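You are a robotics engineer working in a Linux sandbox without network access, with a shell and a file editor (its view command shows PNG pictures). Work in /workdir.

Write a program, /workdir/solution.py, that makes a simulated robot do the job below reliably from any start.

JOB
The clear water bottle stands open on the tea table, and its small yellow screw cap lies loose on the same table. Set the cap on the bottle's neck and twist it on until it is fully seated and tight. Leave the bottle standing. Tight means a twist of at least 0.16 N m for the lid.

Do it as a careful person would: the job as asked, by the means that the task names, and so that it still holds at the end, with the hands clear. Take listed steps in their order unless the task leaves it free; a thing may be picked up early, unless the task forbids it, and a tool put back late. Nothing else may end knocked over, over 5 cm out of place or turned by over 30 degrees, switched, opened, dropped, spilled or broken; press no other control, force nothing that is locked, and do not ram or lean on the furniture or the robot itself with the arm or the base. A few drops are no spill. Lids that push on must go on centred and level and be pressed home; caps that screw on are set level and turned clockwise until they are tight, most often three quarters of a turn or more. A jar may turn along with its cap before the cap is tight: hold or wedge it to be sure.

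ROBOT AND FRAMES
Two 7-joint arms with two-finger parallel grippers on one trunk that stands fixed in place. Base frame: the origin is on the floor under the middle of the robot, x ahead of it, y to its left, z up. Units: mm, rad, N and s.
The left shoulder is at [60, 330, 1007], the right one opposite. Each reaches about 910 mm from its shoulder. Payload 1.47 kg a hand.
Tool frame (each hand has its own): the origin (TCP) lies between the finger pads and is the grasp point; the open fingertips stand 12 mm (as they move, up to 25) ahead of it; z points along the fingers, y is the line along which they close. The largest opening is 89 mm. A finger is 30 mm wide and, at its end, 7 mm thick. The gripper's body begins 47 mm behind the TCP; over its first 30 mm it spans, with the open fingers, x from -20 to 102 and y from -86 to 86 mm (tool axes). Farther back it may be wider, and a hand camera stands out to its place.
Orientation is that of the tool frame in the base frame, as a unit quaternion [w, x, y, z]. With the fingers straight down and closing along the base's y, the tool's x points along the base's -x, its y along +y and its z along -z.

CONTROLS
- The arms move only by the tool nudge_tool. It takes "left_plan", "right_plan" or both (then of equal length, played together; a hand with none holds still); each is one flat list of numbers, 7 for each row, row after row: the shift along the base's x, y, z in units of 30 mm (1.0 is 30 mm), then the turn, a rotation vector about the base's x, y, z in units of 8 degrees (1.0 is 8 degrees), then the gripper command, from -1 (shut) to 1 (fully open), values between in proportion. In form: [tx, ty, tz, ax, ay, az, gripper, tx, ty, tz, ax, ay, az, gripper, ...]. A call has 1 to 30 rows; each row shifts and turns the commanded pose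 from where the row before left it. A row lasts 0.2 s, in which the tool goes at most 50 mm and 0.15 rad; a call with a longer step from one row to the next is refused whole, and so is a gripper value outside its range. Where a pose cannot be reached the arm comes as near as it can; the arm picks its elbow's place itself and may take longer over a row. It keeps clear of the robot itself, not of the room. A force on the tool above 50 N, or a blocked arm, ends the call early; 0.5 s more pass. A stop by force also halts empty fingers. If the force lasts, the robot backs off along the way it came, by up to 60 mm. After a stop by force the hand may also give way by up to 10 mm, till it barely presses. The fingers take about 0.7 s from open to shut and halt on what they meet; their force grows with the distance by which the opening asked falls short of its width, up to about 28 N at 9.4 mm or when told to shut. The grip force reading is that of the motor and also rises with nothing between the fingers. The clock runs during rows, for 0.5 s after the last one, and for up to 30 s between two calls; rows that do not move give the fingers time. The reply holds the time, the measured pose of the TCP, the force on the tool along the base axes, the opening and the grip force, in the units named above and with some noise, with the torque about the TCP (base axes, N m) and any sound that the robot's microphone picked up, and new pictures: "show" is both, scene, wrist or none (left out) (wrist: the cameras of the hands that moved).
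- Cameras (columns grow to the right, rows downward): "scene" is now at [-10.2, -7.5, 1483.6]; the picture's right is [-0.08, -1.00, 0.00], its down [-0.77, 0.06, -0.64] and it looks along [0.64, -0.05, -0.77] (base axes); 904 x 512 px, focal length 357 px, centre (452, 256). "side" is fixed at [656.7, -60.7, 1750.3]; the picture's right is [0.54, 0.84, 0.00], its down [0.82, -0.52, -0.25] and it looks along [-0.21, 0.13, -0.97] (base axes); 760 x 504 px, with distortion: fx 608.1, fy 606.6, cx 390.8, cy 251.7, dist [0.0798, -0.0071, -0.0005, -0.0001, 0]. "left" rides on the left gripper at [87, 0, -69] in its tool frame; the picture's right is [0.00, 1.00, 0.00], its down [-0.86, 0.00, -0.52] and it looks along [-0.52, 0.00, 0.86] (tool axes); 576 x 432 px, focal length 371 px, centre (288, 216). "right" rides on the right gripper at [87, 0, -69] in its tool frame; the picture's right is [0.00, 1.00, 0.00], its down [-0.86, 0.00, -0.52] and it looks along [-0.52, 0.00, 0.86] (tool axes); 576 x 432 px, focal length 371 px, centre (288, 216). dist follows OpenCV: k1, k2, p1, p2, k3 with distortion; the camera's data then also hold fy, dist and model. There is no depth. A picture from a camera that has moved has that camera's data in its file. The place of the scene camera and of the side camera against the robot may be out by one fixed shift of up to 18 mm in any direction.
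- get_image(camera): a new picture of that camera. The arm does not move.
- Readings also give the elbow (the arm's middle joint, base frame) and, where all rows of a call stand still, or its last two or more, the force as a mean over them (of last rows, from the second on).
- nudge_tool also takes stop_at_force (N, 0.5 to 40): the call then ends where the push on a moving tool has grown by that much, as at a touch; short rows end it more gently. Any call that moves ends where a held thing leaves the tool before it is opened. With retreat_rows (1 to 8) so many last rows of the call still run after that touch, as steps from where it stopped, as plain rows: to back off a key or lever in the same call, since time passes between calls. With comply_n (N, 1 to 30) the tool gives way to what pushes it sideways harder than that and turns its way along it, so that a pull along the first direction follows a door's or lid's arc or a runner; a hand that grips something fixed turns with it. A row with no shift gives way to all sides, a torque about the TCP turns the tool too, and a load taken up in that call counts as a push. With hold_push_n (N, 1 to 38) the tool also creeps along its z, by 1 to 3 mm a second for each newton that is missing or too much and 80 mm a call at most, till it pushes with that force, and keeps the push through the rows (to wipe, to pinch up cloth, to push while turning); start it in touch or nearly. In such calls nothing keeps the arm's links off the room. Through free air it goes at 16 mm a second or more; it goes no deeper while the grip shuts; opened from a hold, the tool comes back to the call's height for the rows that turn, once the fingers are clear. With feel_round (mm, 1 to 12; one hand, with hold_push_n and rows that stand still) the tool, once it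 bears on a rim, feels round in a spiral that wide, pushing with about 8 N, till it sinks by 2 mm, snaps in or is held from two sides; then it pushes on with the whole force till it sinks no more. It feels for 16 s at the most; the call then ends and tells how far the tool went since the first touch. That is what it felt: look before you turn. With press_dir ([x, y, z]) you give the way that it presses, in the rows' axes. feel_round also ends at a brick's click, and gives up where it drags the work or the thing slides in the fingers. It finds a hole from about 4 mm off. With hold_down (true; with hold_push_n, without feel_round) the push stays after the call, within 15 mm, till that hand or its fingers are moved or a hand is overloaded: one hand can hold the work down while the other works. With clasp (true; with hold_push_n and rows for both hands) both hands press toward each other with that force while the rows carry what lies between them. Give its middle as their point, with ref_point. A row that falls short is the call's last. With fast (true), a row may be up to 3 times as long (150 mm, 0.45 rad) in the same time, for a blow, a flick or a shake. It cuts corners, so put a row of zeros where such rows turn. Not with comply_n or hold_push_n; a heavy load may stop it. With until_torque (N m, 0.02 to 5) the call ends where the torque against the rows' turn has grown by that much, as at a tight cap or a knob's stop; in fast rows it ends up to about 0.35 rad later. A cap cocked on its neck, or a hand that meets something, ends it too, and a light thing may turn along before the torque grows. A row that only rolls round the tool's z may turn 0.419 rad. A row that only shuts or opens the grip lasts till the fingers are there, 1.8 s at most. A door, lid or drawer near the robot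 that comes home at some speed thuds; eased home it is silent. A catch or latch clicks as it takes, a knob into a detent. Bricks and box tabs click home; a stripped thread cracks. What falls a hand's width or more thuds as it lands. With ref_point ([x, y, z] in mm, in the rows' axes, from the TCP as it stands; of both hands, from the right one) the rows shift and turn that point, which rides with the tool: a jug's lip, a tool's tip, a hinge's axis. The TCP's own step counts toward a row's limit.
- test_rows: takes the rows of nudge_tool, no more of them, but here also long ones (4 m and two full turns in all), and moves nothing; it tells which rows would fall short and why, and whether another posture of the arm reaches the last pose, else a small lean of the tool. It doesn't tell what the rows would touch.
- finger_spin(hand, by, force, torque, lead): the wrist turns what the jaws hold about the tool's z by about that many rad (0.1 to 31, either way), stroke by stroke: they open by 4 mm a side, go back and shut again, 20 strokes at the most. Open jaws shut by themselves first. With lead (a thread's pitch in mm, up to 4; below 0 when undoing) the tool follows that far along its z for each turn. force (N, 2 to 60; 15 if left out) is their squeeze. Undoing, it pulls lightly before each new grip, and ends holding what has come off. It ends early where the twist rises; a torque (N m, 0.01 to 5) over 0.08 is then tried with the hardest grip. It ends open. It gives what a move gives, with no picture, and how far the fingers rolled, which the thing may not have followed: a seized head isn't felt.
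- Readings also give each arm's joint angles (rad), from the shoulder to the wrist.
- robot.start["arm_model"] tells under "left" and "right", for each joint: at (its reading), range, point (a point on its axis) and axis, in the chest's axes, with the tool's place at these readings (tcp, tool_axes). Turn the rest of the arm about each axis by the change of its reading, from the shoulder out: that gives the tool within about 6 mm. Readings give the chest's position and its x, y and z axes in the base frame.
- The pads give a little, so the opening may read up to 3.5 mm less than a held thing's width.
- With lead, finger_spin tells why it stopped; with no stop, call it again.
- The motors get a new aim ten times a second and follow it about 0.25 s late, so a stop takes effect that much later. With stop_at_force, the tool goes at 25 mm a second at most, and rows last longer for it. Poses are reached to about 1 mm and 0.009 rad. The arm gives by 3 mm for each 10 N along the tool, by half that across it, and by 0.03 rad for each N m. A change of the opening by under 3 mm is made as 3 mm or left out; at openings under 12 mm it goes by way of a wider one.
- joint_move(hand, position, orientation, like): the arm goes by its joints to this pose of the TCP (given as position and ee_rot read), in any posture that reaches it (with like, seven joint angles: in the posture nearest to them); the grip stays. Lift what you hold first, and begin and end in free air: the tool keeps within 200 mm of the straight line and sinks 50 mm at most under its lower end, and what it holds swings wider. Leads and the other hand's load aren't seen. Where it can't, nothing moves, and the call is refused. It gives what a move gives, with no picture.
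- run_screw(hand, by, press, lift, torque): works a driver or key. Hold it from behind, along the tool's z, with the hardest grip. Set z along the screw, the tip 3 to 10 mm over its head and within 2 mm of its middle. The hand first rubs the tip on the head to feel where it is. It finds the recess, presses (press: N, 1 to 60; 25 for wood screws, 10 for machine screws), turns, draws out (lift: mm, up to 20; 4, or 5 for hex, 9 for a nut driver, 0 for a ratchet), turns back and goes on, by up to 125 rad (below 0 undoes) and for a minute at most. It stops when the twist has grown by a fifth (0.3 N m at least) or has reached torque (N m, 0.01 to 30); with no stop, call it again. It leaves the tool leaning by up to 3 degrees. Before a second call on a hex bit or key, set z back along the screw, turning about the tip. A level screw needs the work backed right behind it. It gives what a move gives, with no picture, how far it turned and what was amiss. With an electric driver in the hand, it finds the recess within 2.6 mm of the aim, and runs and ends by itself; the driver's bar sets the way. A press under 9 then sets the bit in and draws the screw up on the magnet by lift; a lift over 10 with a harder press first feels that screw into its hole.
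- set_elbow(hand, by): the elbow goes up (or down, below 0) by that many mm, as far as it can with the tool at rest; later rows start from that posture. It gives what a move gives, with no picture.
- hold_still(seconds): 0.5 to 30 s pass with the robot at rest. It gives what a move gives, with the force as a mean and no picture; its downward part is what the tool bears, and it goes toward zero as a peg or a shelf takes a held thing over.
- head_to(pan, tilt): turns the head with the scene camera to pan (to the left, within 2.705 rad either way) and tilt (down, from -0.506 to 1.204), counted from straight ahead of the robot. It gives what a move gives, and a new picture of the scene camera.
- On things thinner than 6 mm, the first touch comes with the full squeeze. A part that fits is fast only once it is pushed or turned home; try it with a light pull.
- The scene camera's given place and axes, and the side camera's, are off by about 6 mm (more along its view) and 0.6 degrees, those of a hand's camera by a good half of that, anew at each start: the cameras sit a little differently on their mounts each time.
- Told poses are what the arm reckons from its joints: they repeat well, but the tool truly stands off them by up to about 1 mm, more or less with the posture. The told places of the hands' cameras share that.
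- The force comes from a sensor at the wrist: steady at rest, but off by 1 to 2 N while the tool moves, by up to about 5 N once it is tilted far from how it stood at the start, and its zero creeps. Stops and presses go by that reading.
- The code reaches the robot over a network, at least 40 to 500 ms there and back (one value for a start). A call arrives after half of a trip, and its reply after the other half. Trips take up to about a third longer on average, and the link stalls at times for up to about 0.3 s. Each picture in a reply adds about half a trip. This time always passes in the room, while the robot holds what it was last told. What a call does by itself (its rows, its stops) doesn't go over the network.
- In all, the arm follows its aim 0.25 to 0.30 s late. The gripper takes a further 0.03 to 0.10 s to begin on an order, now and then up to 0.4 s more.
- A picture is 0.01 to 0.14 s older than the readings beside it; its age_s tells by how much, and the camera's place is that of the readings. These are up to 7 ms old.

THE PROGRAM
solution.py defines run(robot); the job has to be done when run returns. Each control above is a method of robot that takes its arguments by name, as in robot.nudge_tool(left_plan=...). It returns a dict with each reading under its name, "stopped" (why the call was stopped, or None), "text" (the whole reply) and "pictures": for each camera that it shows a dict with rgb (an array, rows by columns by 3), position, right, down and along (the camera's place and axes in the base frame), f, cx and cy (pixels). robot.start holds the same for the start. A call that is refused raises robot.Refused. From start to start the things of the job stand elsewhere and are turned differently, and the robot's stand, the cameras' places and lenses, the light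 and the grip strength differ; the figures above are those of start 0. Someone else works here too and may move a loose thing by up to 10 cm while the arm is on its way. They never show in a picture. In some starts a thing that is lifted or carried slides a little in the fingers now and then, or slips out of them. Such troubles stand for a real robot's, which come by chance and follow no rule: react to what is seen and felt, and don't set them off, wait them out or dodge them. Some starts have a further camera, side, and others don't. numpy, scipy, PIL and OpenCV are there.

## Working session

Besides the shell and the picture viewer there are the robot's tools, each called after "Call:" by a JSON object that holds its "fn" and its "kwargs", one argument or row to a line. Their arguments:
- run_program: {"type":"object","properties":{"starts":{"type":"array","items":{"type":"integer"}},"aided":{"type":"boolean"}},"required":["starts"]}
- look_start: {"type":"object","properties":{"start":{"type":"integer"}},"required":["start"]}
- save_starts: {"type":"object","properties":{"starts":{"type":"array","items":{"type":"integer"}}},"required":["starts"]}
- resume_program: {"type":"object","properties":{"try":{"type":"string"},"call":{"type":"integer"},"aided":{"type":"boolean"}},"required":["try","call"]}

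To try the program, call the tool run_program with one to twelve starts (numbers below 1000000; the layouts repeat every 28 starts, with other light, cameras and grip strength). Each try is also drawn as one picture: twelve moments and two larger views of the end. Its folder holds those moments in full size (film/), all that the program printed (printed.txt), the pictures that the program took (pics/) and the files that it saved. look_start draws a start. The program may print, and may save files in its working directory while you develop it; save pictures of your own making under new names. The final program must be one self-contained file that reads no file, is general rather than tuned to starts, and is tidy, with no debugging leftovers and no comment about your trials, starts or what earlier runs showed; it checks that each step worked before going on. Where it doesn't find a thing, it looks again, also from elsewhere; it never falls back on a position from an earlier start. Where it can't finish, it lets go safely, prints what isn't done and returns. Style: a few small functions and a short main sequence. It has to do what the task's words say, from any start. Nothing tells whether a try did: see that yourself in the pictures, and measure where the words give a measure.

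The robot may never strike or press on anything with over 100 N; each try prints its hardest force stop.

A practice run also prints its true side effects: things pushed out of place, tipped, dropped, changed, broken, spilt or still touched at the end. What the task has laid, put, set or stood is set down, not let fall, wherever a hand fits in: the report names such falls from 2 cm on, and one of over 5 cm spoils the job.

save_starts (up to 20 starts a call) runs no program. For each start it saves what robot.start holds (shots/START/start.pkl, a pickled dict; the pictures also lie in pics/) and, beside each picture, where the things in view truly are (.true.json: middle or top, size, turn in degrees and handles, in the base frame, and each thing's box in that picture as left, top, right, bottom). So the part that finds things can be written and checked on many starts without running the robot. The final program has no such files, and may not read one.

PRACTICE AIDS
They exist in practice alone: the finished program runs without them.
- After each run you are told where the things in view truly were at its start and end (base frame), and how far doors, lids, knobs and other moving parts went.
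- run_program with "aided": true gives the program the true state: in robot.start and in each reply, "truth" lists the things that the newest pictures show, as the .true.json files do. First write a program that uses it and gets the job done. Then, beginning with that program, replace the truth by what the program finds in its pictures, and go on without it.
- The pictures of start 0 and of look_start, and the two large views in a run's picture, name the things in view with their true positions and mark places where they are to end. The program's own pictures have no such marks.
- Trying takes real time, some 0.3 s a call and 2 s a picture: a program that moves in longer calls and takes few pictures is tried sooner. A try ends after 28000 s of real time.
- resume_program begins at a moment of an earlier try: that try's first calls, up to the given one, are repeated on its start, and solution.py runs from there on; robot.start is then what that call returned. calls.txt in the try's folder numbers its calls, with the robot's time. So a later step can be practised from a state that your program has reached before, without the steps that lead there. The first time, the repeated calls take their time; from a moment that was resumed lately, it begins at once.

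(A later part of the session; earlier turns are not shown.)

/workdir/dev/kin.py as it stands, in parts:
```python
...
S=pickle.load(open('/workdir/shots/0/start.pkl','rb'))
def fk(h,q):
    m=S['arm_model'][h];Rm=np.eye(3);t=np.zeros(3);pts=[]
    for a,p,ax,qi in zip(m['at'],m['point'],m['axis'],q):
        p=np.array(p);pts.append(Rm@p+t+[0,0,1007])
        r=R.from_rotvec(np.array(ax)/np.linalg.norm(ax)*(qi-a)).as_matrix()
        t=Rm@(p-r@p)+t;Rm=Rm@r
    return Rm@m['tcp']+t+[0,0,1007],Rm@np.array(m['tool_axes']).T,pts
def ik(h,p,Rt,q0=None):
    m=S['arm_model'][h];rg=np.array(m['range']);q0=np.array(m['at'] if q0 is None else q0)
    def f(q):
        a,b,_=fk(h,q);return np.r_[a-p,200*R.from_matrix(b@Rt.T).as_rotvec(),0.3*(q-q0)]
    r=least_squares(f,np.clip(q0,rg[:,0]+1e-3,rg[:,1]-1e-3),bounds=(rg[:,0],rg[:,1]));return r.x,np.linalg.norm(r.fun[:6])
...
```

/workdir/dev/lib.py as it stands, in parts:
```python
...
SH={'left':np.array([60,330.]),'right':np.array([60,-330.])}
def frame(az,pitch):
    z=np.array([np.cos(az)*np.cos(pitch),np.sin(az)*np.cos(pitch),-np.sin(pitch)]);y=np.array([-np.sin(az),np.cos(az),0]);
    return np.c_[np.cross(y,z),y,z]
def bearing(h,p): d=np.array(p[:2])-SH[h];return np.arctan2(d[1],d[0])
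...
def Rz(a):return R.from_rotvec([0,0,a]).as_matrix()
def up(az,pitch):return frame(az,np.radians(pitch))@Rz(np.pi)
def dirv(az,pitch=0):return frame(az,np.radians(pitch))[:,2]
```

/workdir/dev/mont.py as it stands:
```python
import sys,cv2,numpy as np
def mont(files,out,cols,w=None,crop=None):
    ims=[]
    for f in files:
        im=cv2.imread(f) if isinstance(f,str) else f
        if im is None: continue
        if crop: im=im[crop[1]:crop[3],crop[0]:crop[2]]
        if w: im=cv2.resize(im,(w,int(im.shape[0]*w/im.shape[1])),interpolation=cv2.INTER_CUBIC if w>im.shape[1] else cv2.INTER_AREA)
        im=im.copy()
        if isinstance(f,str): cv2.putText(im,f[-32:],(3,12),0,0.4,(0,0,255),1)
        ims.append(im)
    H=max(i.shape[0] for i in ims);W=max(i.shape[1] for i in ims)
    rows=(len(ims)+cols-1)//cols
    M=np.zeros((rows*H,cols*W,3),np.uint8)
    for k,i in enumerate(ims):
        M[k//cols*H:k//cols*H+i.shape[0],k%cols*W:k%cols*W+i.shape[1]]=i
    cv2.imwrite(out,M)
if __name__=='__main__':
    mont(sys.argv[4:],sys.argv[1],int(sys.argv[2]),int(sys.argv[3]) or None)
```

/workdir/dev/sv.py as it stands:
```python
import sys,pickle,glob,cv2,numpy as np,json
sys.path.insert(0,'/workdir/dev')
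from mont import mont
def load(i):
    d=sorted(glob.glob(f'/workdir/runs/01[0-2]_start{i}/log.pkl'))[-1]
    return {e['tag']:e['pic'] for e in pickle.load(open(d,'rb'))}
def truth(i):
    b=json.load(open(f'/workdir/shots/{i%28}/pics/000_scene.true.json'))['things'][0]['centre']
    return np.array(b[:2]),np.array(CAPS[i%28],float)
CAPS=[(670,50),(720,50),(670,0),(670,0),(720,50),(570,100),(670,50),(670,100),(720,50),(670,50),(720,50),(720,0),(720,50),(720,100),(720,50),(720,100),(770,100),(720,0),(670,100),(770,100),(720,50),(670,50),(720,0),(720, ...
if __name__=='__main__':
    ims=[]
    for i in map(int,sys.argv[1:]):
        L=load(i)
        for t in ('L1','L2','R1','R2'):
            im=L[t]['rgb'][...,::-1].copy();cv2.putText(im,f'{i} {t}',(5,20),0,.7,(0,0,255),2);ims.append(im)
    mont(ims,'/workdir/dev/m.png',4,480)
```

View /workdir/dev/m.png

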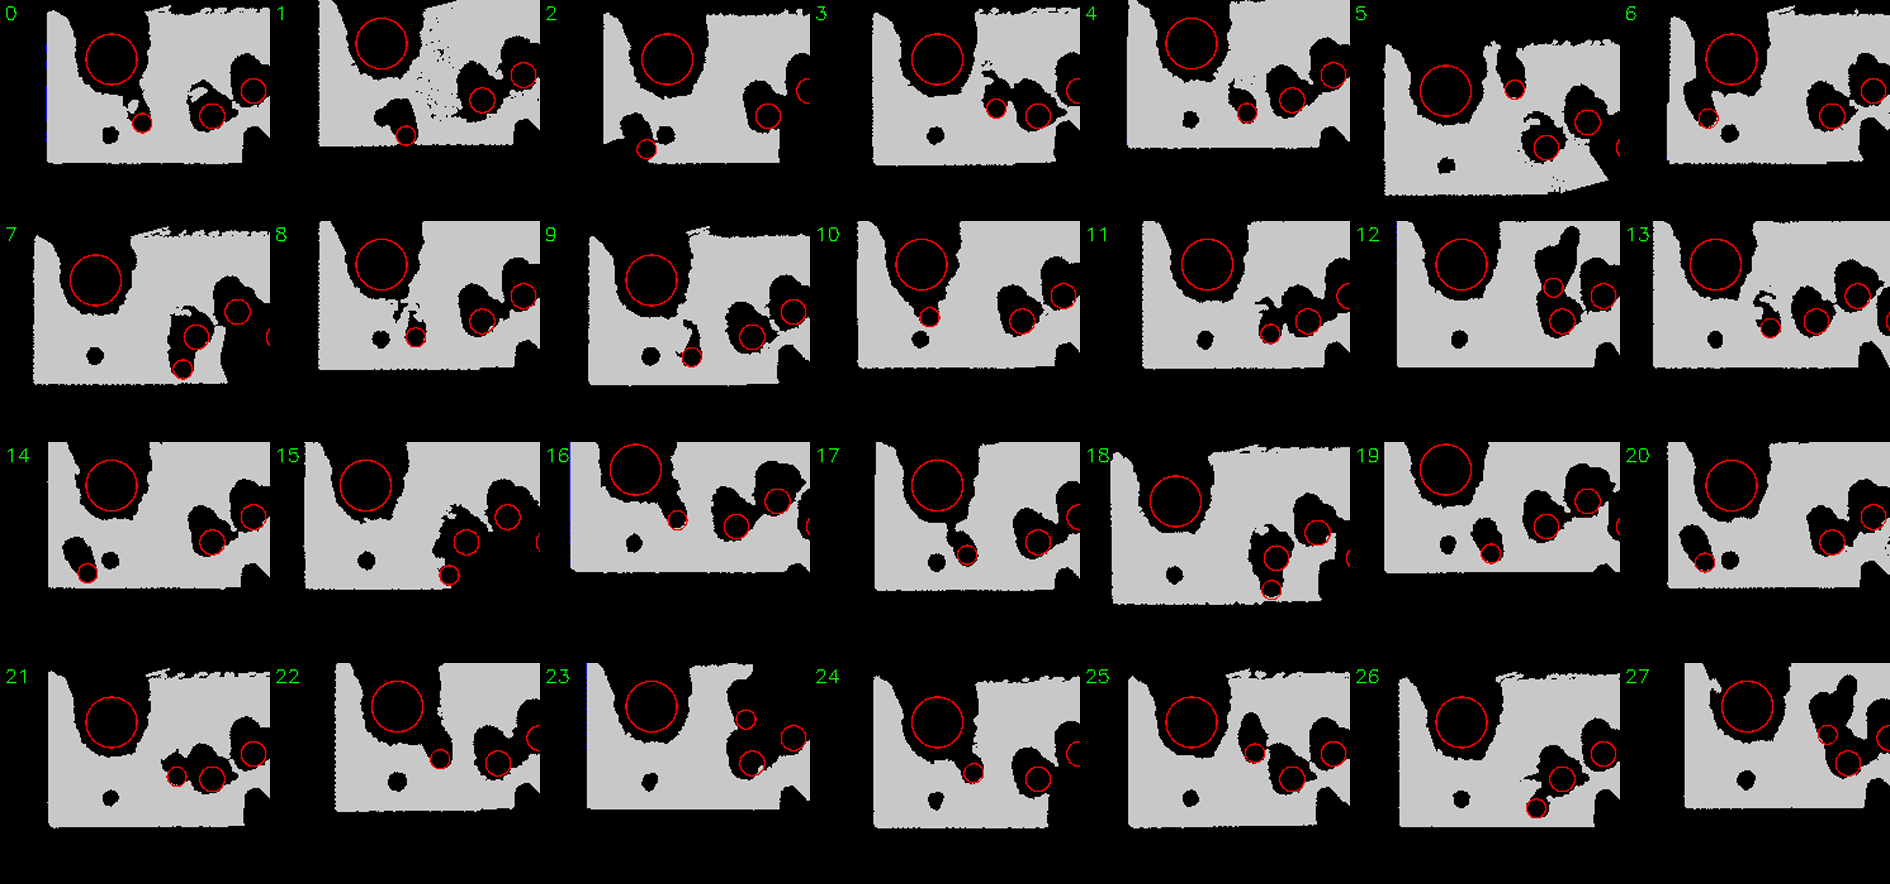

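```bash
cd /workdir && cat > dev/t4.py <<'EOF'
import sys;sys.path.insert(0,'/workdir/dev')
from kin import *
from lib import up,dirv,bearing,SH
np.set_printoptions(precision=2,suppress=True,linewidth=200)
print(np.array(S['arm_model']['right']['range']).T)
q0=[0.134,-0.757,0.11,2.73,-0.555,-0.127,0.613]
print(np.array(fk('right',q0)[2]).round())
def chain(b,az,pitch,z,offs):
    q=q0;o=[]
    for back,upp in offs:
        p=np.r_[np.array(b)-back*dirv(az)[:2],z+upp];q,e=ik('right',p,up(az,pitch),q);o.append(f'{e:4.1f} q4={q[3]:.2f} q6={q[5]:.2f}')
    return ' | '.join(o)
for b in [(629,-205),(600,-250),(510,-100),(919,-250),(702,240),(660,200),(625,63)]:
    be=bearing('right',b)
    for az in (be,max(be,0.6)):
        print(b,round(az,2),chain(b,az,25,932,[(130,170),(90,60),(0,0)]))
for b in [(702,225),(702,255),(660,200),(610,150),(510,200),(510,-50),(640,60)]:
    be=bearing('right',b)
    for pitch in (3,8):print('low',b,pitch,round(be,2),chain(b,be,pitch,880,[(90,5),(0,0)]))
print('left cap')
for c in [(770,100),(720,0),(720,50),(670,0),(570,100),(820,50)]:
  for az in (0.0,0.3):
    for tilt in range(0,40,3):
        q,e=ik('left',np.r_[c,824.],frame(az,np.radians(90-tilt)),[0.4,0.6,-0.1,0.6,0,2,-2.6])
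        if e<1 and q[3]>0.45:break
    print(c,az,tilt,q)
EOF
python3 dev/t4.py
```

```text
[[-3.05 -2.02 -3.05 -0.05 -3.05 -1.66 -3.05]
 [ 3.05  2.06  3.05  3.16  3.05  3.11  3.05]]
[[  60. -330. 1007.]
 [  60. -330. 1007.]
 [-139. -357. 1220.]
 [-103. -346. 1256.]
 [ 236. -277. 1192.]
 [ 236. -277. 1192.]
 [ 332. -207. 1223.]]
(629, -205) 0.22  0.0 q4=2.78 q6=-0.20 |  0.0 q4=2.81 q6=-0.69 |  0.0 q4=2.49 q6=-0.81
(629, -205) 0.6  0.0 q4=2.31 q6=-0.86 |  0.0 q4=2.49 q6=-0.89 |  0.0 q4=2.30 q6=-0.87
(600, -250) 0.15  0.0 q4=2.88 q6=-0.10 |  0.0 q4=2.93 q6=-0.69 |  0.0 q4=2.62 q6=-0.87
(600, -250) 0.6  0.0 q4=2.69 q6=0.28 |  0.0 q4=2.76 q6=-0.17 |  0.0 q4=2.56 q6=-0.46
(510, -100) 0.47  0.0 q4=2.99 q6=0.05 |  0.0 q4=3.07 q6=-0.67 |  0.0 q4=2.76 q6=-0.92
(510, -100) 0.6  0.0 q4=2.97 q6=0.09 |  0.0 q4=3.04 q6=-0.63 |  0.0 q4=2.73 q6=-0.95
(919, -250) 0.09  0.0 q4=1.78 q6=-0.15 |  0.0 q4=1.68 q6=-0.34 |  0.0 q4=1.09 q6=-0.17
(919, -250) 0.6 18.4 q4=0.47 q6=-1.05 | 15.9 q4=0.48 q6=-0.91 | 52.7 q4=0.54 q6=-0.57
(702, 240) 0.73  0.0 q4=1.79 q6=-0.15 |  0.0 q4=1.70 q6=-0.35 |  0.0 q4=1.12 q6=-0.19
(702, 240) 0.73  0.0 q4=1.79 q6=-0.15 |  0.0 q4=1.70 q6=-0.35 |  0.0 q4=1.12 q6=-0.19
(660, 200) 0.72  0.0 q4=2.07 q6=-0.23 |  0.0 q4=1.98 q6=-0.46 |  0.0 q4=1.53 q6=-0.38
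(660, 200) 0.72  0.0 q4=2.07 q6=-0.23 |  0.0 q4=1.98 q6=-0.46 |  0.0 q4=1.53 q6=-0.38
(625, 63) 0.61  0.0 q4=2.45 q6=-0.30 |  0.0 q4=2.44 q6=-0.61 |  0.0 q4=2.08 q6=-0.63
(625, 63) 0.61  0.0 q4=2.45 q6=-0.30 |  0.0 q4=2.44 q6=-0.61 |  0.0 q4=2.08 q6=-0.63
low (702, 225) 3 0.71  0.0 q4=1.57 q6=-1.05 |  0.0 q4=0.91 q6=-0.71
low (702, 225) 8 0.71  0.0 q4=1.64 q6=-0.96 |  0.0 q4=1.03 q6=-0.65
low (702, 255) 3 0.74  0.0 q4=1.46 q6=-0.99 |  0.0 q4=0.56 q6=-0.54
low (702, 255) 8 0.74  0.0 q4=1.53 q6=-0.90 |  0.0 q4=0.80 q6=-0.53
low (660, 200) 3 0.72  0.0 q4=1.81 q6=-1.19 |  0.0 q4=1.32 q6=-0.92
low (660, 200) 8 0.72  0.0 q4=1.86 q6=-1.08 |  0.0 q4=1.39 q6=-0.83
low (610, 150) 3 0.72  0.0 q4=2.09 q6=-1.37 |  0.0 q4=1.71 q6=-1.14
low (610, 150) 8 0.72  0.0 q4=2.15 q6=-1.26 |  0.0 q4=1.77 q6=-1.04
low (510, 200) 3 0.87  0.0 q4=2.22 q6=-1.45 |  0.0 q4=1.86 q6=-1.23
low (510, 200) 8 0.87  0.0 q4=2.27 q6=-1.34 |  0.0 q4=1.92 q6=-1.13
low (510, -50) 3 0.56  0.0 q4=2.79 q6=-1.66 |  0.0 q4=2.51 q6=-1.47
low (510, -50) 8 0.56  0.0 q4=2.82 q6=-1.66 |  0.0 q4=2.54 q6=-1.46
low (640, 60) 3 0.59  0.0 q4=2.21 q6=-1.45 |  0.0 q4=1.85 q6=-1.22
low (640, 60) 8 0.59  0.0 q4=2.26 q6=-1.33 |  0.0 q4=1.91 q6=-1.12
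left cap
(770, 100) 0.0 6 [ 0.33  1.28 -0.05  0.46  0.01  1.31 -2.82]
(770, 100) 0.3 9 [ 0.38  1.16 -0.11  0.7   0.01  1.17 -2.5 ]
(720, 0) 0.0 6 [ 0.49  1.15 -0.04  0.7  -0.01  1.21 -2.66]
(720, 0) 0.3 6 [ 0.52  1.21 -0.1   0.58  0.02  1.28 -2.36]
(720, 50) 0.0 0 [ 0.41  1.16 -0.03  0.64  0.03  1.34 -2.75]
(720, 50) 0.3 0 [ 0.42  1.16 -0.07  0.64  0.07  1.34 -2.46]
(670, 0) 0.0 0 [ 0.5   0.97 -0.02  0.99  0.01  1.18 -2.65]
(670, 0) 0.3 0 [ 0.53  0.97 -0.07  0.99  0.06  1.18 -2.37]
(570, 100) 0.0 0 [ 0.44  0.47 -0.02  1.85  0.01  0.83 -2.72]
(570, 100) 0.3 0 [ 0.5   0.47 -0.08  1.85  0.05  0.83 -2.45]
(820, 50) 0.0 24 [ 0.42  1.28 -0.1   0.58 -0.08  0.91 -2.69]
(820, 50) 0.3 30 [ 0.51  1.28 -0.24  0.61 -0.17  0.89 -2.28]
```

```bash
cd /workdir && ls runs/010_start1 runs/010_start1/pics && grep -h -A3 -i "spin" runs/00*/printed.txt | cut -c1-600 | tail -8; cat > dev/final.py <<'EOF'
"""Screw the loose yellow cap onto the open water bottle.

The right hand stands the bottle where the left hand can work on it from above
and holds it; the left hand sets the cap on the neck and twists it tight.
Lengths are in mm and angles in rad, in the base frame.
"""
import re

import cv2
import numpy as np
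from scipy import ndimage, optimize, sparse
from scipy.spatial.transform import Rotation

TABLE = 800.0                       # height of the table top
RING = TABLE + 199.5                # underside of the yellow ring on the bottle's neck
RIM, SUNK, SEATED = 13.5, 7.1, 4.9  # cap's underside over RING: on the rim, on the thread, home
FINGER = 25.5                       # TCP over the underside of a cap that is held
TORQUE = 0.25                       # N m
SHOULDER = {"left": np.array([60.0, 330.0]), "right": np.array([60.0, -330.0])}
NEAR_SIDE, FAR_SIDE = 0.25, 3.25    # left hand's headings, with its camera before or behind it
CARRY, HOLD = (TABLE + 132, 0.44), (TABLE + 72, 0.12)  # right hand's grips: height, pitch
CELL = 5.0
GRID = np.stack(np.mgrid[400:1050:CELL, -450:400:CELL], -1)


class Trouble(Exception):
    """A step did not work."""


def check(ok, trouble):
    if not ok:
        raise Trouble(trouble)


def length(v):
    return np.linalg.norm(v, axis=-1)


def at(xy, z):
    """The points xy at height z."""
    xy = np.asarray(xy, float)[..., :2]
    return np.concatenate([xy, np.full(xy.shape[:-1] + (1,), z)], -1)


# ---------------------------------------------------------------- moving

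def downward(heading, lean=0.0):
    """Fingers down, their tips leaning by `lean` along the heading."""
    return Rotation.from_euler("ZY", [heading, np.pi - lean])


def forward(heading, pitch):
    """Fingers along the heading, dipping by `pitch`, with the camera on top."""
    return Rotation.from_euler("ZYZ", [heading, np.pi / 2 + pitch, np.pi])


def beside(bottle, grip, back=0.0, up=0.0):
    """The right hand's pose for a grip on the bottle, or so far short of it."""
    way = (bottle - SHOULDER["right"]) / length(bottle - SHOULDER["right"])
    return at(bottle - back * way, grip[0] + up), forward(np.arctan2(way[1], way[0]), grip[1])


REST = {"left": ([400, 150, 1220], downward(NEAR_SIDE)),
        "right": ([470, -170, 1180], forward(0.26, 0.3))}


class Hand:
    def __init__(self, robot, side):
        self.robot, self.side, self.reply = robot, side, robot.start
        self.jaws = 1.0

    def read(self, name):
        return np.array(self.reply[f"{self.side}_{name}"], float)

    @property
    def place(self):
        return self.read("position")

    @property
    def turn(self):
        return Rotation.from_quat(np.roll(self.read("ee_rot"), -1))

    def rows(self, poses, step):
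        rows, place, turn = [], self.place, self.turn
        for to_place, to_turn in poses:
            shift, spin = to_place - place, (to_turn * turn.inv()).as_rotvec()
            n = int(max(length(shift) / step, length(spin) / 0.13)) + 1
            rows += n * [*(shift / n / 30), *(np.degrees(spin) / n / 8), self.jaws]
            place, turn = np.array(to_place, float), to_turn
        return [float(v) for v in rows]

    def send(self, rows, **options):
        for i in range(0, len(rows), 210):
            self.reply = self.robot.nudge_tool(**{f"{self.side}_plan": rows[i:i + 210]}, **options)
            if self.reply["stopped"]:
                break
        return self.reply["stopped"]

    def go(self, *poses, step=40.0):
        """Move through the poses (place, turn) by `step` mm a row."""
        stopped = self.send(self.rows(poses, step))
        check(not stopped, f"the {self.side} hand was stopped: {stopped}")

    def reaches(self, *poses):
        reply = self.robot.test_rows(**{f"{self.side}_plan": self.rows(poses, 100.0)[:210]})
        return "every row is in reach" in reply["text"]

    def touch_down(self, depth, step, force=3.0):
        """Go down by `depth` at most, till something bears the hand."""
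        rows = self.rows([(self.place - [0, 0, depth], self.turn)], step)
        stopped = self.send(rows, stop_at_force=force)
        check(not stopped or "force" in stopped, f"the {self.side} hand was stopped: {stopped}")

    def rise(self, by, step=10.0):
        self.go((self.place + [0, 0, by], self.turn), step=step)

    def grip(self, opening):
        """Set the jaws and return the opening that they come to."""
        self.jaws = float(np.clip(opening / 44.5 - 1, -1, 1))
        self.send(3 * ([0.0] * 6 + [self.jaws]))
        return self.read("gripper_width")

    def look(self):
        return self.robot.get_image(camera=self.side)["pictures"][self.side]


# ---------------------------------------------------------------- seeing

def lathe(*profile):
    a = np.linspace(0, 2 * np.pi, 90, endpoint=False)
    return np.vstack([at(r * np.c_[np.cos(a), np.sin(a)], z) for r, z in profile])


# A yellow thing: its shape, its middle's height, the radii that are yellow and those that
# are not, the contrast that it must show, and how far round its near side its outline is used.
CAP = dict(shape=lathe((15.75, 0), (15.75, 11.9), (15.3, 12.95), (14.25, 13.4)), middle=6.7,
           yellow=11, plain=(22,), contrast=0.2, arc=3.05)
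BAND = dict(shape=lathe((15.5, 0), (15.5, 3)), middle=1.5,
            yellow=15, plain=(6, 23), contrast=0.07, arc=1.2)


def project(pic, points):
    d = points - pic["position"]
    return (pic["f"] * np.stack([d @ pic["right"], d @ pic["down"]], -1)
            / np.maximum(d @ pic["along"], 1)[..., None] + [pic["cx"], pic["cy"]])


def sample(image, pixels, order=1):
    return ndimage.map_coordinates(image, [pixels[..., 1], pixels[..., 0]], order=order)


def yellowness(pic):
    r, g, b = cv2.split(cv2.GaussianBlur(pic["rgb"].astype(np.float32), (0, 0), 0.6))
    return (np.minimum(r, 1.25 * g) - b) / (r + 25) * (g < 1.1 * r)


def find(pic, thing, z, near=(730, -50), within=380):
    """Where the thing is if its underside is at height z, or None."""
    xy = np.stack(np.mgrid[-within - 24:within + 24:2.0, -within - 24:within + 24:2.0], -1) + near
    flat = sample(yellowness(pic), project(pic, at(xy, z + thing["middle"])))
    dx, dy = np.mgrid[-26:27:2, -26:27:2]

    def mean(angle, radius):
        patch = (abs(np.hypot(dx, dy) - radius) <= 2) & (np.cos(np.arctan2(dy, dx) - angle) > 0.92)
        return cv2.filter2D(flat, -1, patch / patch.sum())

    sectors = [mean(a, thing["yellow"]) - np.max([mean(a, r) for r in thing["plain"]], 0)
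               for a in np.arange(8) * np.pi / 4]
    score = np.sort(sectors, 0)[1:6].mean(0) * (length(xy - near) < within)
    if score.max() < thing["contrast"]:
        return None
    best = xy.reshape(-1, 2)[score.argmax()]
    return xy[(score > 0.9 * score.max()) & (length(xy - best) < 12)].mean(0)


def fit(pics, thing, guess, free=3):
    """Fit the thing's outline to the pictures; only the first `free` coordinates change."""
    centre = np.array(guess, float)
    for span in (3.5, 2.0, 1.2):
        edges = []
        for pic in pics:
            down = project(pic, centre - [0, 0, 10]) - project(pic, centre)
            a = np.arctan2(down[1], down[0]) + np.linspace(-1, 1, 41) * thing["arc"]
            out = np.c_[np.cos(a), np.sin(a)]
            pixels = project(pic, thing["shape"] + centre)
            rim = pixels[(pixels @ out.T).argmax(0)]
            t = np.linspace(-span, span, 61) * pic["f"] / length(centre - pic["position"])
            across = sample(yellowness(pic), rim[:, None] + t[:, None] * out[:, None])
            fall = np.maximum(-np.gradient(across, axis=1), 1e-6) ** 4
            edges.append((pic, out, (rim * out).sum(1) + fall @ t / fall.sum(1)))

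        def misfit(v):
            points = thing["shape"] + np.r_[v, centre[free:]]
            return np.hstack([(project(p, points) @ out.T).max(0) - seen for p, out, seen in edges])

        centre[:free] = optimize.least_squares(misfit, centre[:free], loss="cauchy", f_scale=0.5).x
    return centre


def locate(pic, thing, z, near, within, trouble, free=2):
    """Find the thing close to where it should be, and measure it."""
    xy = find(pic, thing, z, near[:2], within)
    check(xy is not None, trouble)
    return fit([pic], thing, at(xy, z), free)


def bare_table(pic, cap):
    """The cells of GRID that the picture shows as part of the smooth surface round the cap."""
    light = np.log(cv2.GaussianBlur(pic["rgb"].astype(np.float32), (0, 0), 1.2) + 20)
    slope = np.hypot(cv2.Sobel(light, -1, 1, 0), cv2.Sobel(light, -1, 0, 1)).max(-1) / 8
    smooth = ndimage.binary_opening((slope < 0.013) & (pic["rgb"][..., 1] > 70), iterations=4)
    parts = sample(ndimage.label(smooth)[0], project(pic, at(GRID, TABLE)), order=0)
    votes = np.bincount(parts[length(GRID - cap) < 90], minlength=2)
    return (parts == 1 + votes[1:].argmax()) & votes[1:].any()


def survey(left, right):
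    """Look over the table: the bottle, the cap (None if it is on the neck) and the bare cells."""
    views = [(left, REST["left"]), (right, ([640, -170, 1200], forward(0.26, 0.87))),
             (right, REST["right"]), (left, ([550, 150, 1180], downward(NEAR_SIDE))),
             (right, ([560, -60, 1180], forward(0.6, 0.5))),
             (right, ([520, -300, 1180], forward(-0.1, 0.3)))]
    pics, bottle, cap, capped = [], None, None, None
    for hand, pose in views:
        hand.go(pose)
        pic = hand.look()
        pics.append(pic)
        if len(pics) > 3:
            hand.go(REST[hand.side])
        if (seen := find(pic, BAND, RING)) is not None:
            bottle = seen
        if (seen := find(pic, CAP, TABLE)) is not None:
            cap = seen
        if len(pics) >= 3 and bottle is not None and cap is not None:
            bare = np.any([bare_table(p, cap) for p in pics], 0)
            return bottle, cap, bare | (length(GRID - bottle) < 45)
    raise Trouble("the bottle or the cap is not to be seen")


# ---------------------------------------------------------------- planning

def in_reach(xy):
    """Whether both hands can work on a bottle that stands at xy."""
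    return (length(xy - SHOULDER["left"]) < 649) & (length(xy - SHOULDER["right"]) < 860)


def clear_of(xy, cap):
    """Whether a bottle at xy leaves room for the left arm to fetch the cap."""
    way = (SHOULDER["left"] - cap) / length(SHOULDER["left"] - cap)
    under_arm = cap + np.clip((xy - cap) @ way, 0, 300)[..., None] * way
    return (length(xy - cap) > 135) & (length(xy - under_arm) > 95)


def best_spot(bare, allowed, near):
    """The allowed place with most bare table round it, or None."""
    room = ndimage.distance_transform_edt(bare, sampling=CELL) * allowed
    score = np.minimum(room, 55) - 0.01 * length(GRID - near)
    return GRID.reshape(-1, 2)[score.argmax()] if room.flat[score.argmax()] > 15 else None


def route(bare, start, goal):
    """The way for the bottle that stays best over bare table."""
    disc = length(np.stack(np.mgrid[-9:10, -9:10], -1)) * CELL < 44
    cost = 1 + 100 * ndimage.convolve(1.0 - bare, disc / disc.sum())
    cost = (cost + np.maximum(length(GRID - SHOULDER["right"]) - 875, 0)).ravel()
    steps = [(i, j) for i in range(3) for j in range(-2, 3) if np.gcd(i, j) == 1 and (i, j) > (0, 0)]
    offsets = [i * GRID.shape[1] + j for i, j in steps]
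    graph = sparse.diags([np.hypot(*s) * (cost[k:] + cost[:-k]) for s, k in zip(steps, offsets)], offsets)
    first, last = (length(GRID - p).argmin() for p in (start, goal))
    towards = sparse.csgraph.dijkstra(graph.tocsr(), False, last, return_predecessors=True)[1]
    cells = [first]
    while cells[-1] != last:
        cells.append(towards[cells[-1]])
    return [*GRID.reshape(-1, 2)[cells[2:-1:2]], goal]


# ---------------------------------------------------------------- the job

def grip_bottle(right, bottle, grip):
    right.go(beside(bottle, grip), step=20)
    check(length(right.place[:2] - bottle) < 8, "the bottle is out of reach")
    right.grip(70)
    check(55 < right.grip(0) < 66, "the bottle was not gripped")


def release_bottle(right):
    right.grip(89)
    right.go((right.place - right.turn.apply([0, 0, 110]), right.turn), step=25)
    right.go((right.place + [0, 0, 90], right.turn), REST["right"])


def move_bottle(right, bottle, goal, bare):
    """Carry the bottle to the goal, just above the table, and stand it there."""
    check(goal is not None, "there is no free place for the bottle")
    for back, up in ((130, 170), (95, 60)):
        right.go(beside(bottle, CARRY, back, up))
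        bottle = locate(right.look(), BAND, RING, bottle, 25, "the bottle has moved")[:2]
    grip_bottle(right, bottle, CARRY)
    right.rise(20)
    right.go(*[beside(p, CARRY, up=20) for p in route(bare, bottle, goal)], step=30)
    check(right.read("gripper_width") > 55, "the bottle has slipped")
    right.touch_down(30, 3.0, force=5.0)
    release_bottle(right)
    return goal


def short_of(neck, cap):
    """A point beside the neck and above it, on the cap's side."""
    return at(neck + 70 * (cap - neck) / length(cap - neck), RING + 68)


def pick_cap(left, cap, bottle):
    """Take the cap from above, leaning no more than the arm's reach demands."""
    way = (cap - SHOULDER["left"]) / length(cap - SHOULDER["left"])
    entry = at(SHOULDER["left"] + min(590, length(cap - SHOULDER["left"])) * way, RING + 90)
    points = [entry, at(cap, TABLE + 80), at(cap, TABLE + 20)]
    if in_reach(bottle):
        points += [short_of(bottle, cap), at(bottle, RING + 75)]
    leans = (downward(NEAR_SIDE, lean) for lean in np.arange(0, 0.53, 0.065))
    turn = next((t for t in leans if left.reaches(*[(p + at(8 * way, 0), t) for p in points])), None)
    check(turn is not None, "the cap is out of reach")
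    ahead = turn.apply([0, 0, 10])[:2]
    left.grip(50)
    left.go((entry, turn))
    for height in (80, 48):
        left.go((at(cap - ahead, TABLE + height), turn))
        cap = locate(left.look(), CAP, TABLE, cap, 25, "the cap has moved")[:2]
    left.go((at(cap - ahead, TABLE + 33), turn), step=8)
    left.touch_down(16, 2.0)
    check(left.place[2] < TABLE + 31.5, "the fingers did not get down round the cap")
    left.rise(2.8)
    check(28 < left.grip(0) < 35, "the cap was not gripped")
    left.look()
    left.go((at(cap, TABLE + 80), turn), step=20)
    return cap


def set_cap(left, bottle, cap):
    """Lower the cap over the neck, trying close by wherever it lands on the rim."""
    turn = left.turn
    left.go((short_of(bottle, cap), turn))
    first = left.look()
    neck = locate(first, BAND, RING, bottle, 25, "the bottle has moved")
    ring = [1.3 * np.array([np.cos(a), np.sin(a)]) for a in NEAR_SIDE + np.array([0, 3, 1, 4, 2, 5]) * np.pi / 3]
    for spread in (1.0, 1.0, 1.9):
        left.go((at(neck, RING + 75), turn), step=20)
        pic = left.look()
        neck = fit([first, pic], BAND, locate(pic, BAND, RING, neck, 12, "the bottle has moved"))
        held = locate(pic, CAP, left.place[2] - FINGER, left.place, 15, "the cap has slipped", free=3)
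        aim = left.place + neck - held
        print("   aim", aim.round(2), "neck", neck.round(2), "held", (held - left.place).round(2))
        for shift in [np.zeros(2)] + ring:
            left.go((aim + at(spread * shift, RIM + 3), turn), step=10)
            left.touch_down(14, 1.2)
            print("   try", (left.place - aim).round(2))
            if left.place[2] - aim[2] < (RIM + SUNK) / 2:
                left.grip(55)
                return neck
    raise Trouble("the cap does not go over the neck")


def neck_axis(left, neck, heading):
    """Roll the open left hand round the cap to the heading and measure the neck from there."""
    place = at(neck, RING + SUNK + FINGER)
    left.go((place, downward((NEAR_SIDE + FAR_SIDE) / 2)), (place, downward(heading)))
    return fit([left.look()], BAND, neck, free=2)


def screw_cap(left, right, neck):
    left.go((at(neck, RING + SUNK + FINGER), downward(NEAR_SIDE)), step=5)
    near = fit([left.look()], BAND, neck, free=2)
    far = neck_axis(left, near, FAR_SIDE)
    axis = (near + far)[:2] / 2
    right.go(beside(axis, HOLD, 120, 15))
    grip_bottle(right, axis, HOLD)
    after = fit([left.look()], BAND, far, free=2)
    print("   axis", near.round(2), far.round(2), after.round(2))
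    axis += (after - far)[:2]
    left.go((at(axis, RING + SUNK + FINGER), downward(FAR_SIDE)), step=5)
    left.reply = left.robot.finger_spin(hand="left", by=14, force=25, torque=TORQUE, lead=3)
    left.grip(55)
    neck_axis(left, at(axis, neck[2]), NEAR_SIDE)
    left.grip(89)
    left.go(REST["left"])
    release_bottle(right)


def run(robot):
    left, right = Hand(robot, "left"), Hand(robot, "right")
    right.go(([450, -220, 1200], downward(1.96)), ([470, -170, 1190], forward(0.26, 1.05)))
    bottle, cap, bare = survey(left, right)
    if not (in_reach(bottle) and clear_of(bottle, cap)):
        goal = best_spot(bare, in_reach(GRID) & clear_of(GRID, cap), SHOULDER["left"])
        print("   bottle", bottle, "cap", cap, "goal", goal)
        bottle = move_bottle(right, bottle, goal, bare)
    cap = pick_cap(left, cap, bottle)
    neck = set_cap(left, bottle, cap)
    screw_cap(left, right, neck)
EOF
cat > dev/t5.py <<'EOF'
import sys,time;sys.path.insert(0,'/workdir/dev')
from sv import *
from final import *
import lib
print(np.abs(downward(.3,.2).as_matrix()-lib.frame(.3,np.pi/2-.2)).max(),np.abs(forward(.3,.2).as_matrix()-lib.up(.3,np.degrees(.2))).max(),np.abs(downward(1.96).as_matrix()-lib.frame(.26,np.pi/2)@lib.Rz(1.7)).max(),np.abs(downward(.26-1.7).as_matrix()-lib.frame(.26,np.pi/2)@lib.Rz(1.7)).max())
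ims=[]
f=lambda a,b:'   --   ' if a is None else '%4.0f%4.0f'%tuple(a-b)
for i in range(28):
    L=load(i);b,c=truth(i);o=f'{i:2d}';t0=time.time()
    B=[find(L[t],BAND,RING) for t in('L1','R2','R1')];C=[find(L[t],CAP,TABLE) for t in('L1','R2','R1')];t1=time.time()-t0
    bb=[x for x in B if x is not None][-1];cc=[x for x in C if x is not None][-1]
    bare=np.any([bare_table(L[t],cc) for t in('L1','R2','R1')],0)|(length(GRID-bb)<45)
    g=best_spot(bare,in_reach(GRID)&clear_of(GRID,cc),SHOULDER['left']);r=np.array([bb]+route(bare,bb,g))
    gap=min(length(r-(c+d)).min()-32-rad for d,rad in(([60,-320],39),([140,-450],39),([240,-2],85),([143,-57],12),([240,-120],12)))
    print(o,'|'.join(f(x,b) for x in B),' cap','|'.join(f(x,c) for x in C),g,'edge',g[0]-c[0]+100,c[1]+200-g[1],'gap %.0f cap %.0f minx %.0f'%(gap,length(r-c).min()-48,r[:,0].min()-c[0]+100),'%.1f %.1f'%(t1,time.time()-t0))
    im=np.zeros(bare.shape+(3,),np.uint8);im[bare]=200
    im=cv2.resize(im,None,fx=2,fy=2,interpolation=0);px=lambda p:tuple(int(v) for v in ((p-GRID[0,0])/2.5)[::-1])
    for p in r:cv2.circle(im,px(p),13,(0,160,0),1)
    for d,rad in(([60,-320],39),([140,-450],39),([240,-2],85),([0,0],16)):cv2.circle(im,px(c+d),int(rad/2.5),(0,0,255),1)
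    im=im[::-1,::-1].copy();cv2.putText(im,str(i),(3,15),0,.5,(0,255,0));ims.append(im)
mont(ims,'/workdir/dev/m.png',7,270)
EOF
python3 dev/t5.py
```

```text
runs/010_start1:
calls.txt
film
film.png
log.pkl
pics
printed.txt
solution.py

runs/010_start1/pics:
000_left.json
000_left.png
000_right.json
000_right.png
000_scene.json
000_scene.png
000_side.json
000_side.png
002_left.json
002_left.png
007_right.json
007_right.png
009_right.json
009_right.png
015_left.json
015_left.png
[24] t=115.7 spin left p=[604.1, 120.3, 1038.5] z=[-0.    0.01 -1.  ] F=[0.5, 0.0, -0.3] T=[0.01, 0.07, 0.0] w=47.2 ff=0.2 q=[0.84, 0.445, -0.642, 1.333, 0.257, 1.449, 0.295] stop=the twist at the wrist rose to the torque asked for
     fingers rolled: 4.398 | strokes: 4 | stopped: the twist at the wrist rose to the torque asked for
229.2, 1253.1]
right_position: [605.6, 120.0, 885.3]
3.0531133177191805e-16 2.220446049250313e-16 1.916669868979855 1.3716027300997522e-16
 0    --   |  -2   3|  -2   3  cap    3  -1|  -2   6|  -0   6 [635. 200.] edge 65.0 50.0 gap 43 cap 19 minx 65 4.7 4.9
 1    --   |   4  -7|   4  -5  cap    2   0|   6  -6|   2   0 [690. 195.] edge 70.0 55.0 gap -1 cap 30 minx 52 4.3 4.4
 2   -5  -3|  -1   1|  -2   2  cap   -4  -5|   0   3|   0   3 [680. 170.] edge 110.0 30.0 gap 38 cap 7 minx 45 4.3 4.4
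 3    --   |   1   2|   0   2  cap   -6  -2|   0   4|   0   4 [625. 150.] edge 55.0 50.0 gap 29 cap 22 minx 55 4.2 4.4
 4  -10   3|  -2   3|  -5   3  cap   -5  -4|  -1   5|  -3   4 [680. 200.] edge 60.0 50.0 gap 40 cap 22 minx 60 4.2 4.3
 5    --   |   0  -2|   2  -1  cap   -3  -4|   6  -2|   --    [535. 235.] edge 65.0 65.0 gap 12 cap 23 minx 65 4.1 4.3
 6   -8   0|   --   |   5   5  cap   -3   0|   5   5|   5   7 [635. 200.] edge 65.0 50.0 gap 81 cap 46 minx 65 4.1 4.3
 7    --   |   1   2|  -2   1  cap   -3  -1|   2   0|   2   0 [635. 240.] edge 65.0 60.0 gap 39 cap 22 minx 55 4.2 4.3
 8    --   |   2  -1|   3  -1  cap   -7   2|   4   0|   4   0 [680. 195.] edge 60.0 55.0 gap 98 cap 7 minx 45 4.2 4.3
 9   -9   2|  -1   1|  -2   2  cap   -5  -1|   0   3|   2   4 [630. 195.] edge 60.0 55.0 gap 37 cap 22 minx 60 4.3 4.4
10   -6  -1|   2   2|   4   3  cap   -1  -1|   3   3|   3   2 [685. 195.] edge 65.0 55.0 gap 30 cap 18 minx 65 4.2 4.4
11    --   |   0   1|  -1   0  cap   -3   9|   0   3|   1   2 [680. 145.] edge 60.0 55.0 gap 31 cap 27 minx 60 4.2 4.3
12    --   |   1   0|   1   0  cap    4   4|   2   3|   1   3 [685. 200.] edge 65.0 50.0 gap 12 cap 27 minx 65 4.3 4.4
13    --   |  -1  -3|  -2  -1  cap   -1   0|   2  -4|   1  -3 [685. 240.] edge 65.0 60.0 gap 36 cap 22 minx 65 4.3 4.4
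14    5   2|   --   |   0  -1  cap    8  -1|   2   1|   2   1 [675. 210.] edge 55.0 40.0 gap 171 cap 33 minx 55 4.2 4.4
15    --   |  -1  -4|  -2  -6  cap   -3  -6|   3  -4|   1  -5 [685. 235.] edge 65.0 65.0 gap 33 cap 23 minx 54 4.2 4.4Traceback (most recent call last):
  File "/workdir/dev/t5.py", line 13, in <module>
    g=best_spot(bare,in_reach(GRID)&clear_of(GRID,cc),SHOULDER['left']);r=np.array([bb]+route(bare,bb,g))
                                                                                        ~~~~~^^^^^^^^^^^
  File "/workdir/dev/final.py", line 269, in route
    first, last = (length(GRID - p).argmin() for p in (start, goal))
    ^^^^^^^^^^^
  File "/workdir/dev/final.py", line 269, in <genexpr>
    first, last = (length(GRID - p).argmin() for p in (start, goal))
                          ~~~~~^~~
TypeError: unsupported operand type(s) for -: 'float' and 'NoneType'
```

View /workdir/dev/m.png

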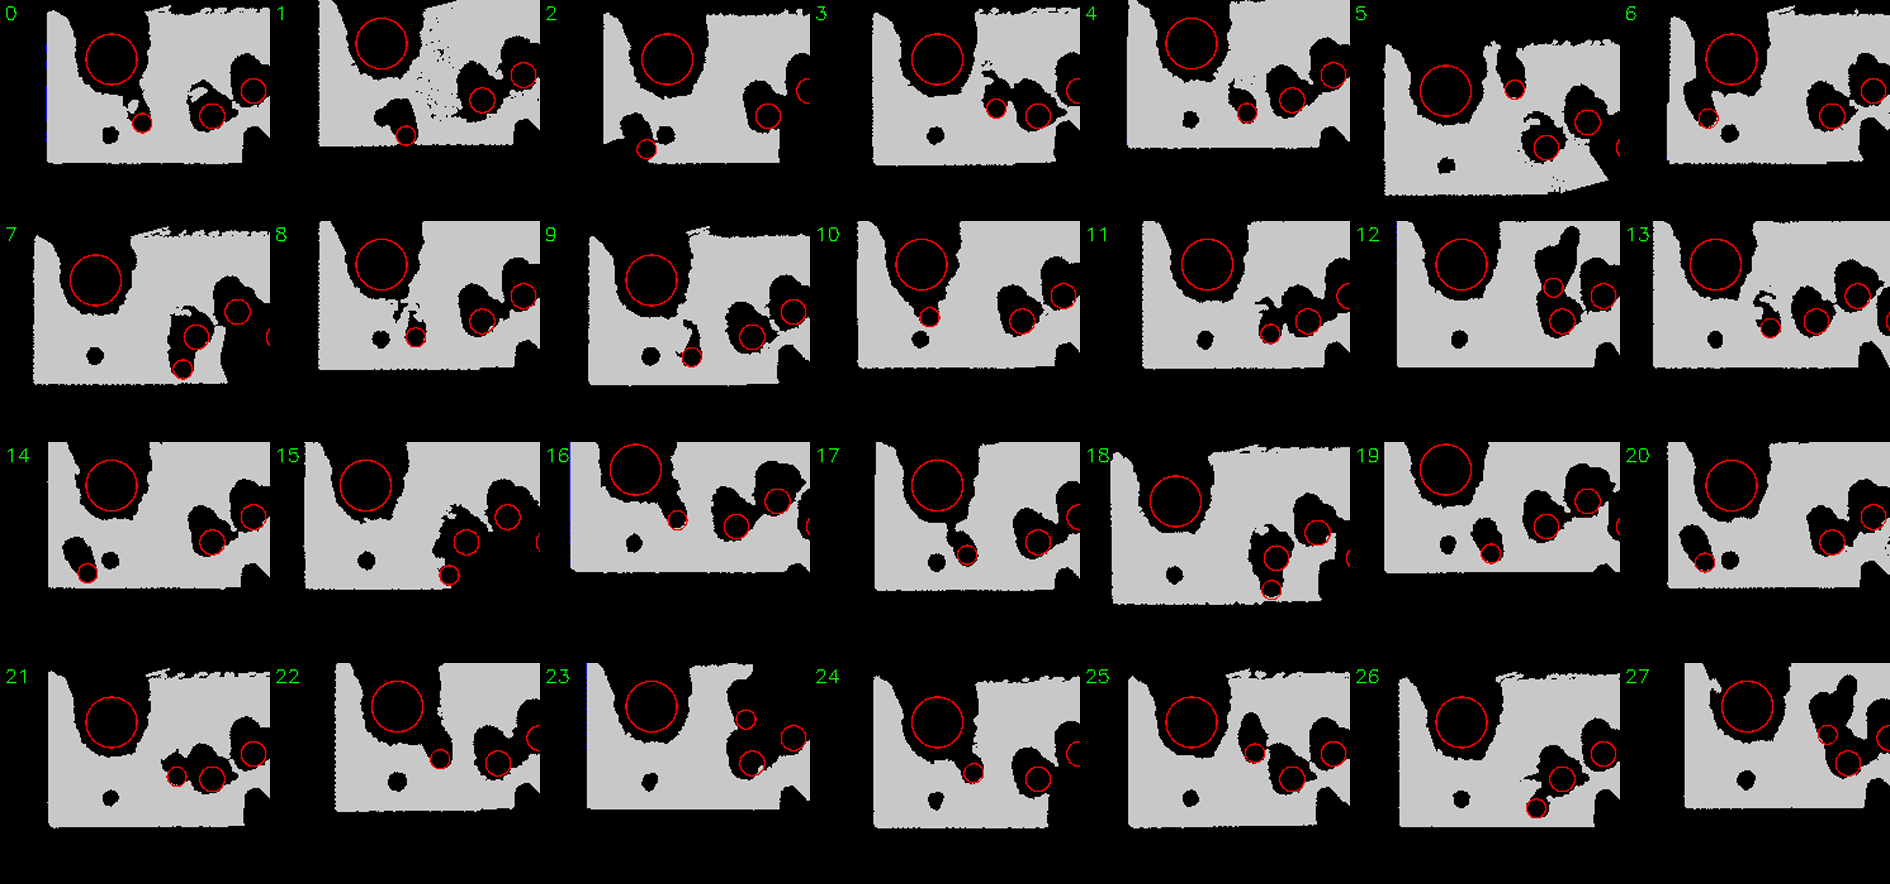

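```bash
cd /workdir && python3 - <<'EOF'
s=open('dev/final.py').read()
s=s.replace("downward(1.96)","downward(-1.44)")
s=s.replace("""    parts = sample(ndimage.label(smooth)[0], project(pic, at(GRID, TABLE)), order=0)
""","""    parts = ndimage.grey_dilation(ndimage.label(smooth)[0], size=5)
    parts = sample(parts, project(pic, at(GRID, TABLE)), order=0)
""")
open('dev/final.py','w').write(s)
s=open('dev/t5.py').read()
s=s.replace("B=[find(L[t],BAND,RING) for t in('L1','R2','R1')];C=[find(L[t],CAP,TABLE) for t in('L1','R2','R1')]","B,C=cached(i,L)")
s=s.replace("ims=[]\n","""ims=[]
import os
def cached(i,L):
    fn=f'/tmp/f{i}.pkl'
    if not os.path.exists(fn):pickle.dump(([find(L[t],BAND,RING) for t in('L1','R2','R1')],[find(L[t],CAP,TABLE) for t in('L1','R2','R1')]),open(fn,'wb'))
    return pickle.load(open(fn,'rb'))
""",1)
s=s.replace(";r=np.array([bb]",";g=bb+20 if g is None else g;r=np.array([bb]")
open('dev/t5.py','w').write(s)
EOF
python3 dev/t5.py | tail -28 | cut -c1-125
```

```text
 0    --   |  -2   3|  -2   3  cap    3  -1|  -2   6|  -0   6 [630. 205.] edge 60.0 45.0 gap 45 cap 17 minx 60 4.2 4.4
 1    --   |   4  -7|   4  -5  cap    2   0|   6  -6|   2   0 [685. 195.] edge 65.0 55.0 gap -1 cap 30 minx 52 4.2 4.3
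 2   -5  -3|  -1   1|  -2   2  cap   -4  -5|   0   3|   0   3 [680. 170.] edge 110.0 30.0 gap 38 cap 7 minx 45 4.2 4.3
 3    --   |   1   2|   0   2  cap   -6  -2|   0   4|   0   4 [625. 155.] edge 55.0 45.0 gap 34 cap 17 minx 55 4.2 4.3
 4  -10   3|  -2   3|  -5   3  cap   -5  -4|  -1   5|  -3   4 [675. 195.] edge 55.0 55.0 gap 45 cap 16 minx 55 4.2 4.4
 5    --   |   0  -2|   2  -1  cap   -3  -4|   6  -2|   --    [530. 240.] edge 60.0 60.0 gap 5 cap 17 minx 60 4.2 4.3
 6   -8   0|   --   |   5   5  cap   -3   0|   5   5|   5   7 [630. 205.] edge 60.0 45.0 gap 81 cap 46 minx 60 4.3 4.4
 7    --   |   1   2|  -2   1  cap   -3  -1|   2   0|   2   0 [630. 245.] edge 60.0 55.0 gap 42 cap 19 minx 50 4.2 4.3
 8    --   |   2  -1|   3  -1  cap   -7   2|   4   0|   4   0 [675. 195.] edge 55.0 55.0 gap 98 cap 7 minx 45 4.2 4.3
 9   -9   2|  -1   1|  -2   2  cap   -5  -1|   0   3|   2   4 [625. 200.] edge 55.0 50.0 gap 40 cap 19 minx 55 4.2 4.3
10   -6  -1|   2   2|   4   3  cap   -1  -1|   3   3|   3   2 [680. 200.] edge 60.0 50.0 gap 30 cap 17 minx 60 4.3 4.4
11    --   |   0   1|  -1   0  cap   -3   9|   0   3|   1   2 [680. 155.] edge 60.0 45.0 gap 29 cap 22 minx 60 4.2 4.3
12    --   |   1   0|   1   0  cap    4   4|   2   3|   1   3 [685. 205.] edge 65.0 45.0 gap 7 cap 22 minx 65 4.3 4.4
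13    --   |  -1  -3|  -2  -1  cap   -1   0|   2  -4|   1  -3 [680. 245.] edge 60.0 55.0 gap 29 cap 22 minx 60 4.2 4.3
14    5   2|   --   |   0  -1  cap    8  -1|   2   1|   2   1 [675. 210.] edge 55.0 40.0 gap 171 cap 33 minx 50 4.2 4.4
15    --   |  -1  -4|  -2  -6  cap   -3  -6|   3  -4|   1  -5 [680. 240.] edge 60.0 60.0 gap 39 cap 17 minx 54 4.3 4.4
16    --   |   7   4|  11   3  cap    2  -1|   8   7|   9   7 [700. 240.] edge 30.0 60.0 gap 46 cap 2 minx 30 4.2 4.3
17    --   |  -3   0|  -7  -2  cap   -5   2|  -3  -0|  -5  -2 [680. 145.] edge 60.0 55.0 gap 92 cap 7 minx 45 4.2 4.4
18    --   |   6   3|   6   3  cap    1   1|   8   2|   9   5 [635. 250.] edge 65.0 50.0 gap 26 cap 24 minx 60 4.2 4.4
19    --   |  -1  -9|  -1  -8  cap    2  -3|   1 -10|   4  -9 [700. 240.] edge 30.0 60.0 gap 118 cap 2 minx 30 4.2 4.4
20    9   1|   --   |   1   1  cap   10  -0|   2   3|   3   4 [685. 200.] edge 65.0 50.0 gap 141 cap 35 minx 65 4.2 4.3
21    8  -5|  -3   0|  -4   0  cap    6   0|  -4   1|  -4  -0 [625. 200.] edge 55.0 50.0 gap 34 cap 17 minx 55 4.3 4.5
22    --   |   1  -1|   1  -2  cap   -4   0|   2  -2|   3  -2 [680. 145.] edge 60.0 55.0 gap 31 cap 22 minx 60 4.3 4.4
23    --   |  -7   2|  -8   3  cap    3   8|   0  -0|   1   2 [685. 205.] edge 65.0 45.0 gap 10 cap 22 minx 65 4.2 4.4
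24   -6  11|  -8   1| -14   0  cap    0   5|  -8   0|  -9   0 [625. 150.] edge 55.0 50.0 gap 40 cap 11 minx 55 4.2 4.4
25    --   |  -3   3|  -6   5  cap   -5  -2|   1   2|  -1   4 [625. 200.] edge 55.0 50.0 gap 28 cap 17 minx 55 4.2 4.3
26    --   |  -3  -2|  -5  -3  cap   -2   0|  -4  -2|  -4  -3 [630. 195.] edge 60.0 55.0 gap 40 cap 17 minx 60 4.2 4.4
27    --   |   5  -2|   9  -5  cap    5   2|   6   0|   9   0 [680. 155.] edge 60.0 45.0 gap 19 cap 28 minx 60 4.2 4.4
```

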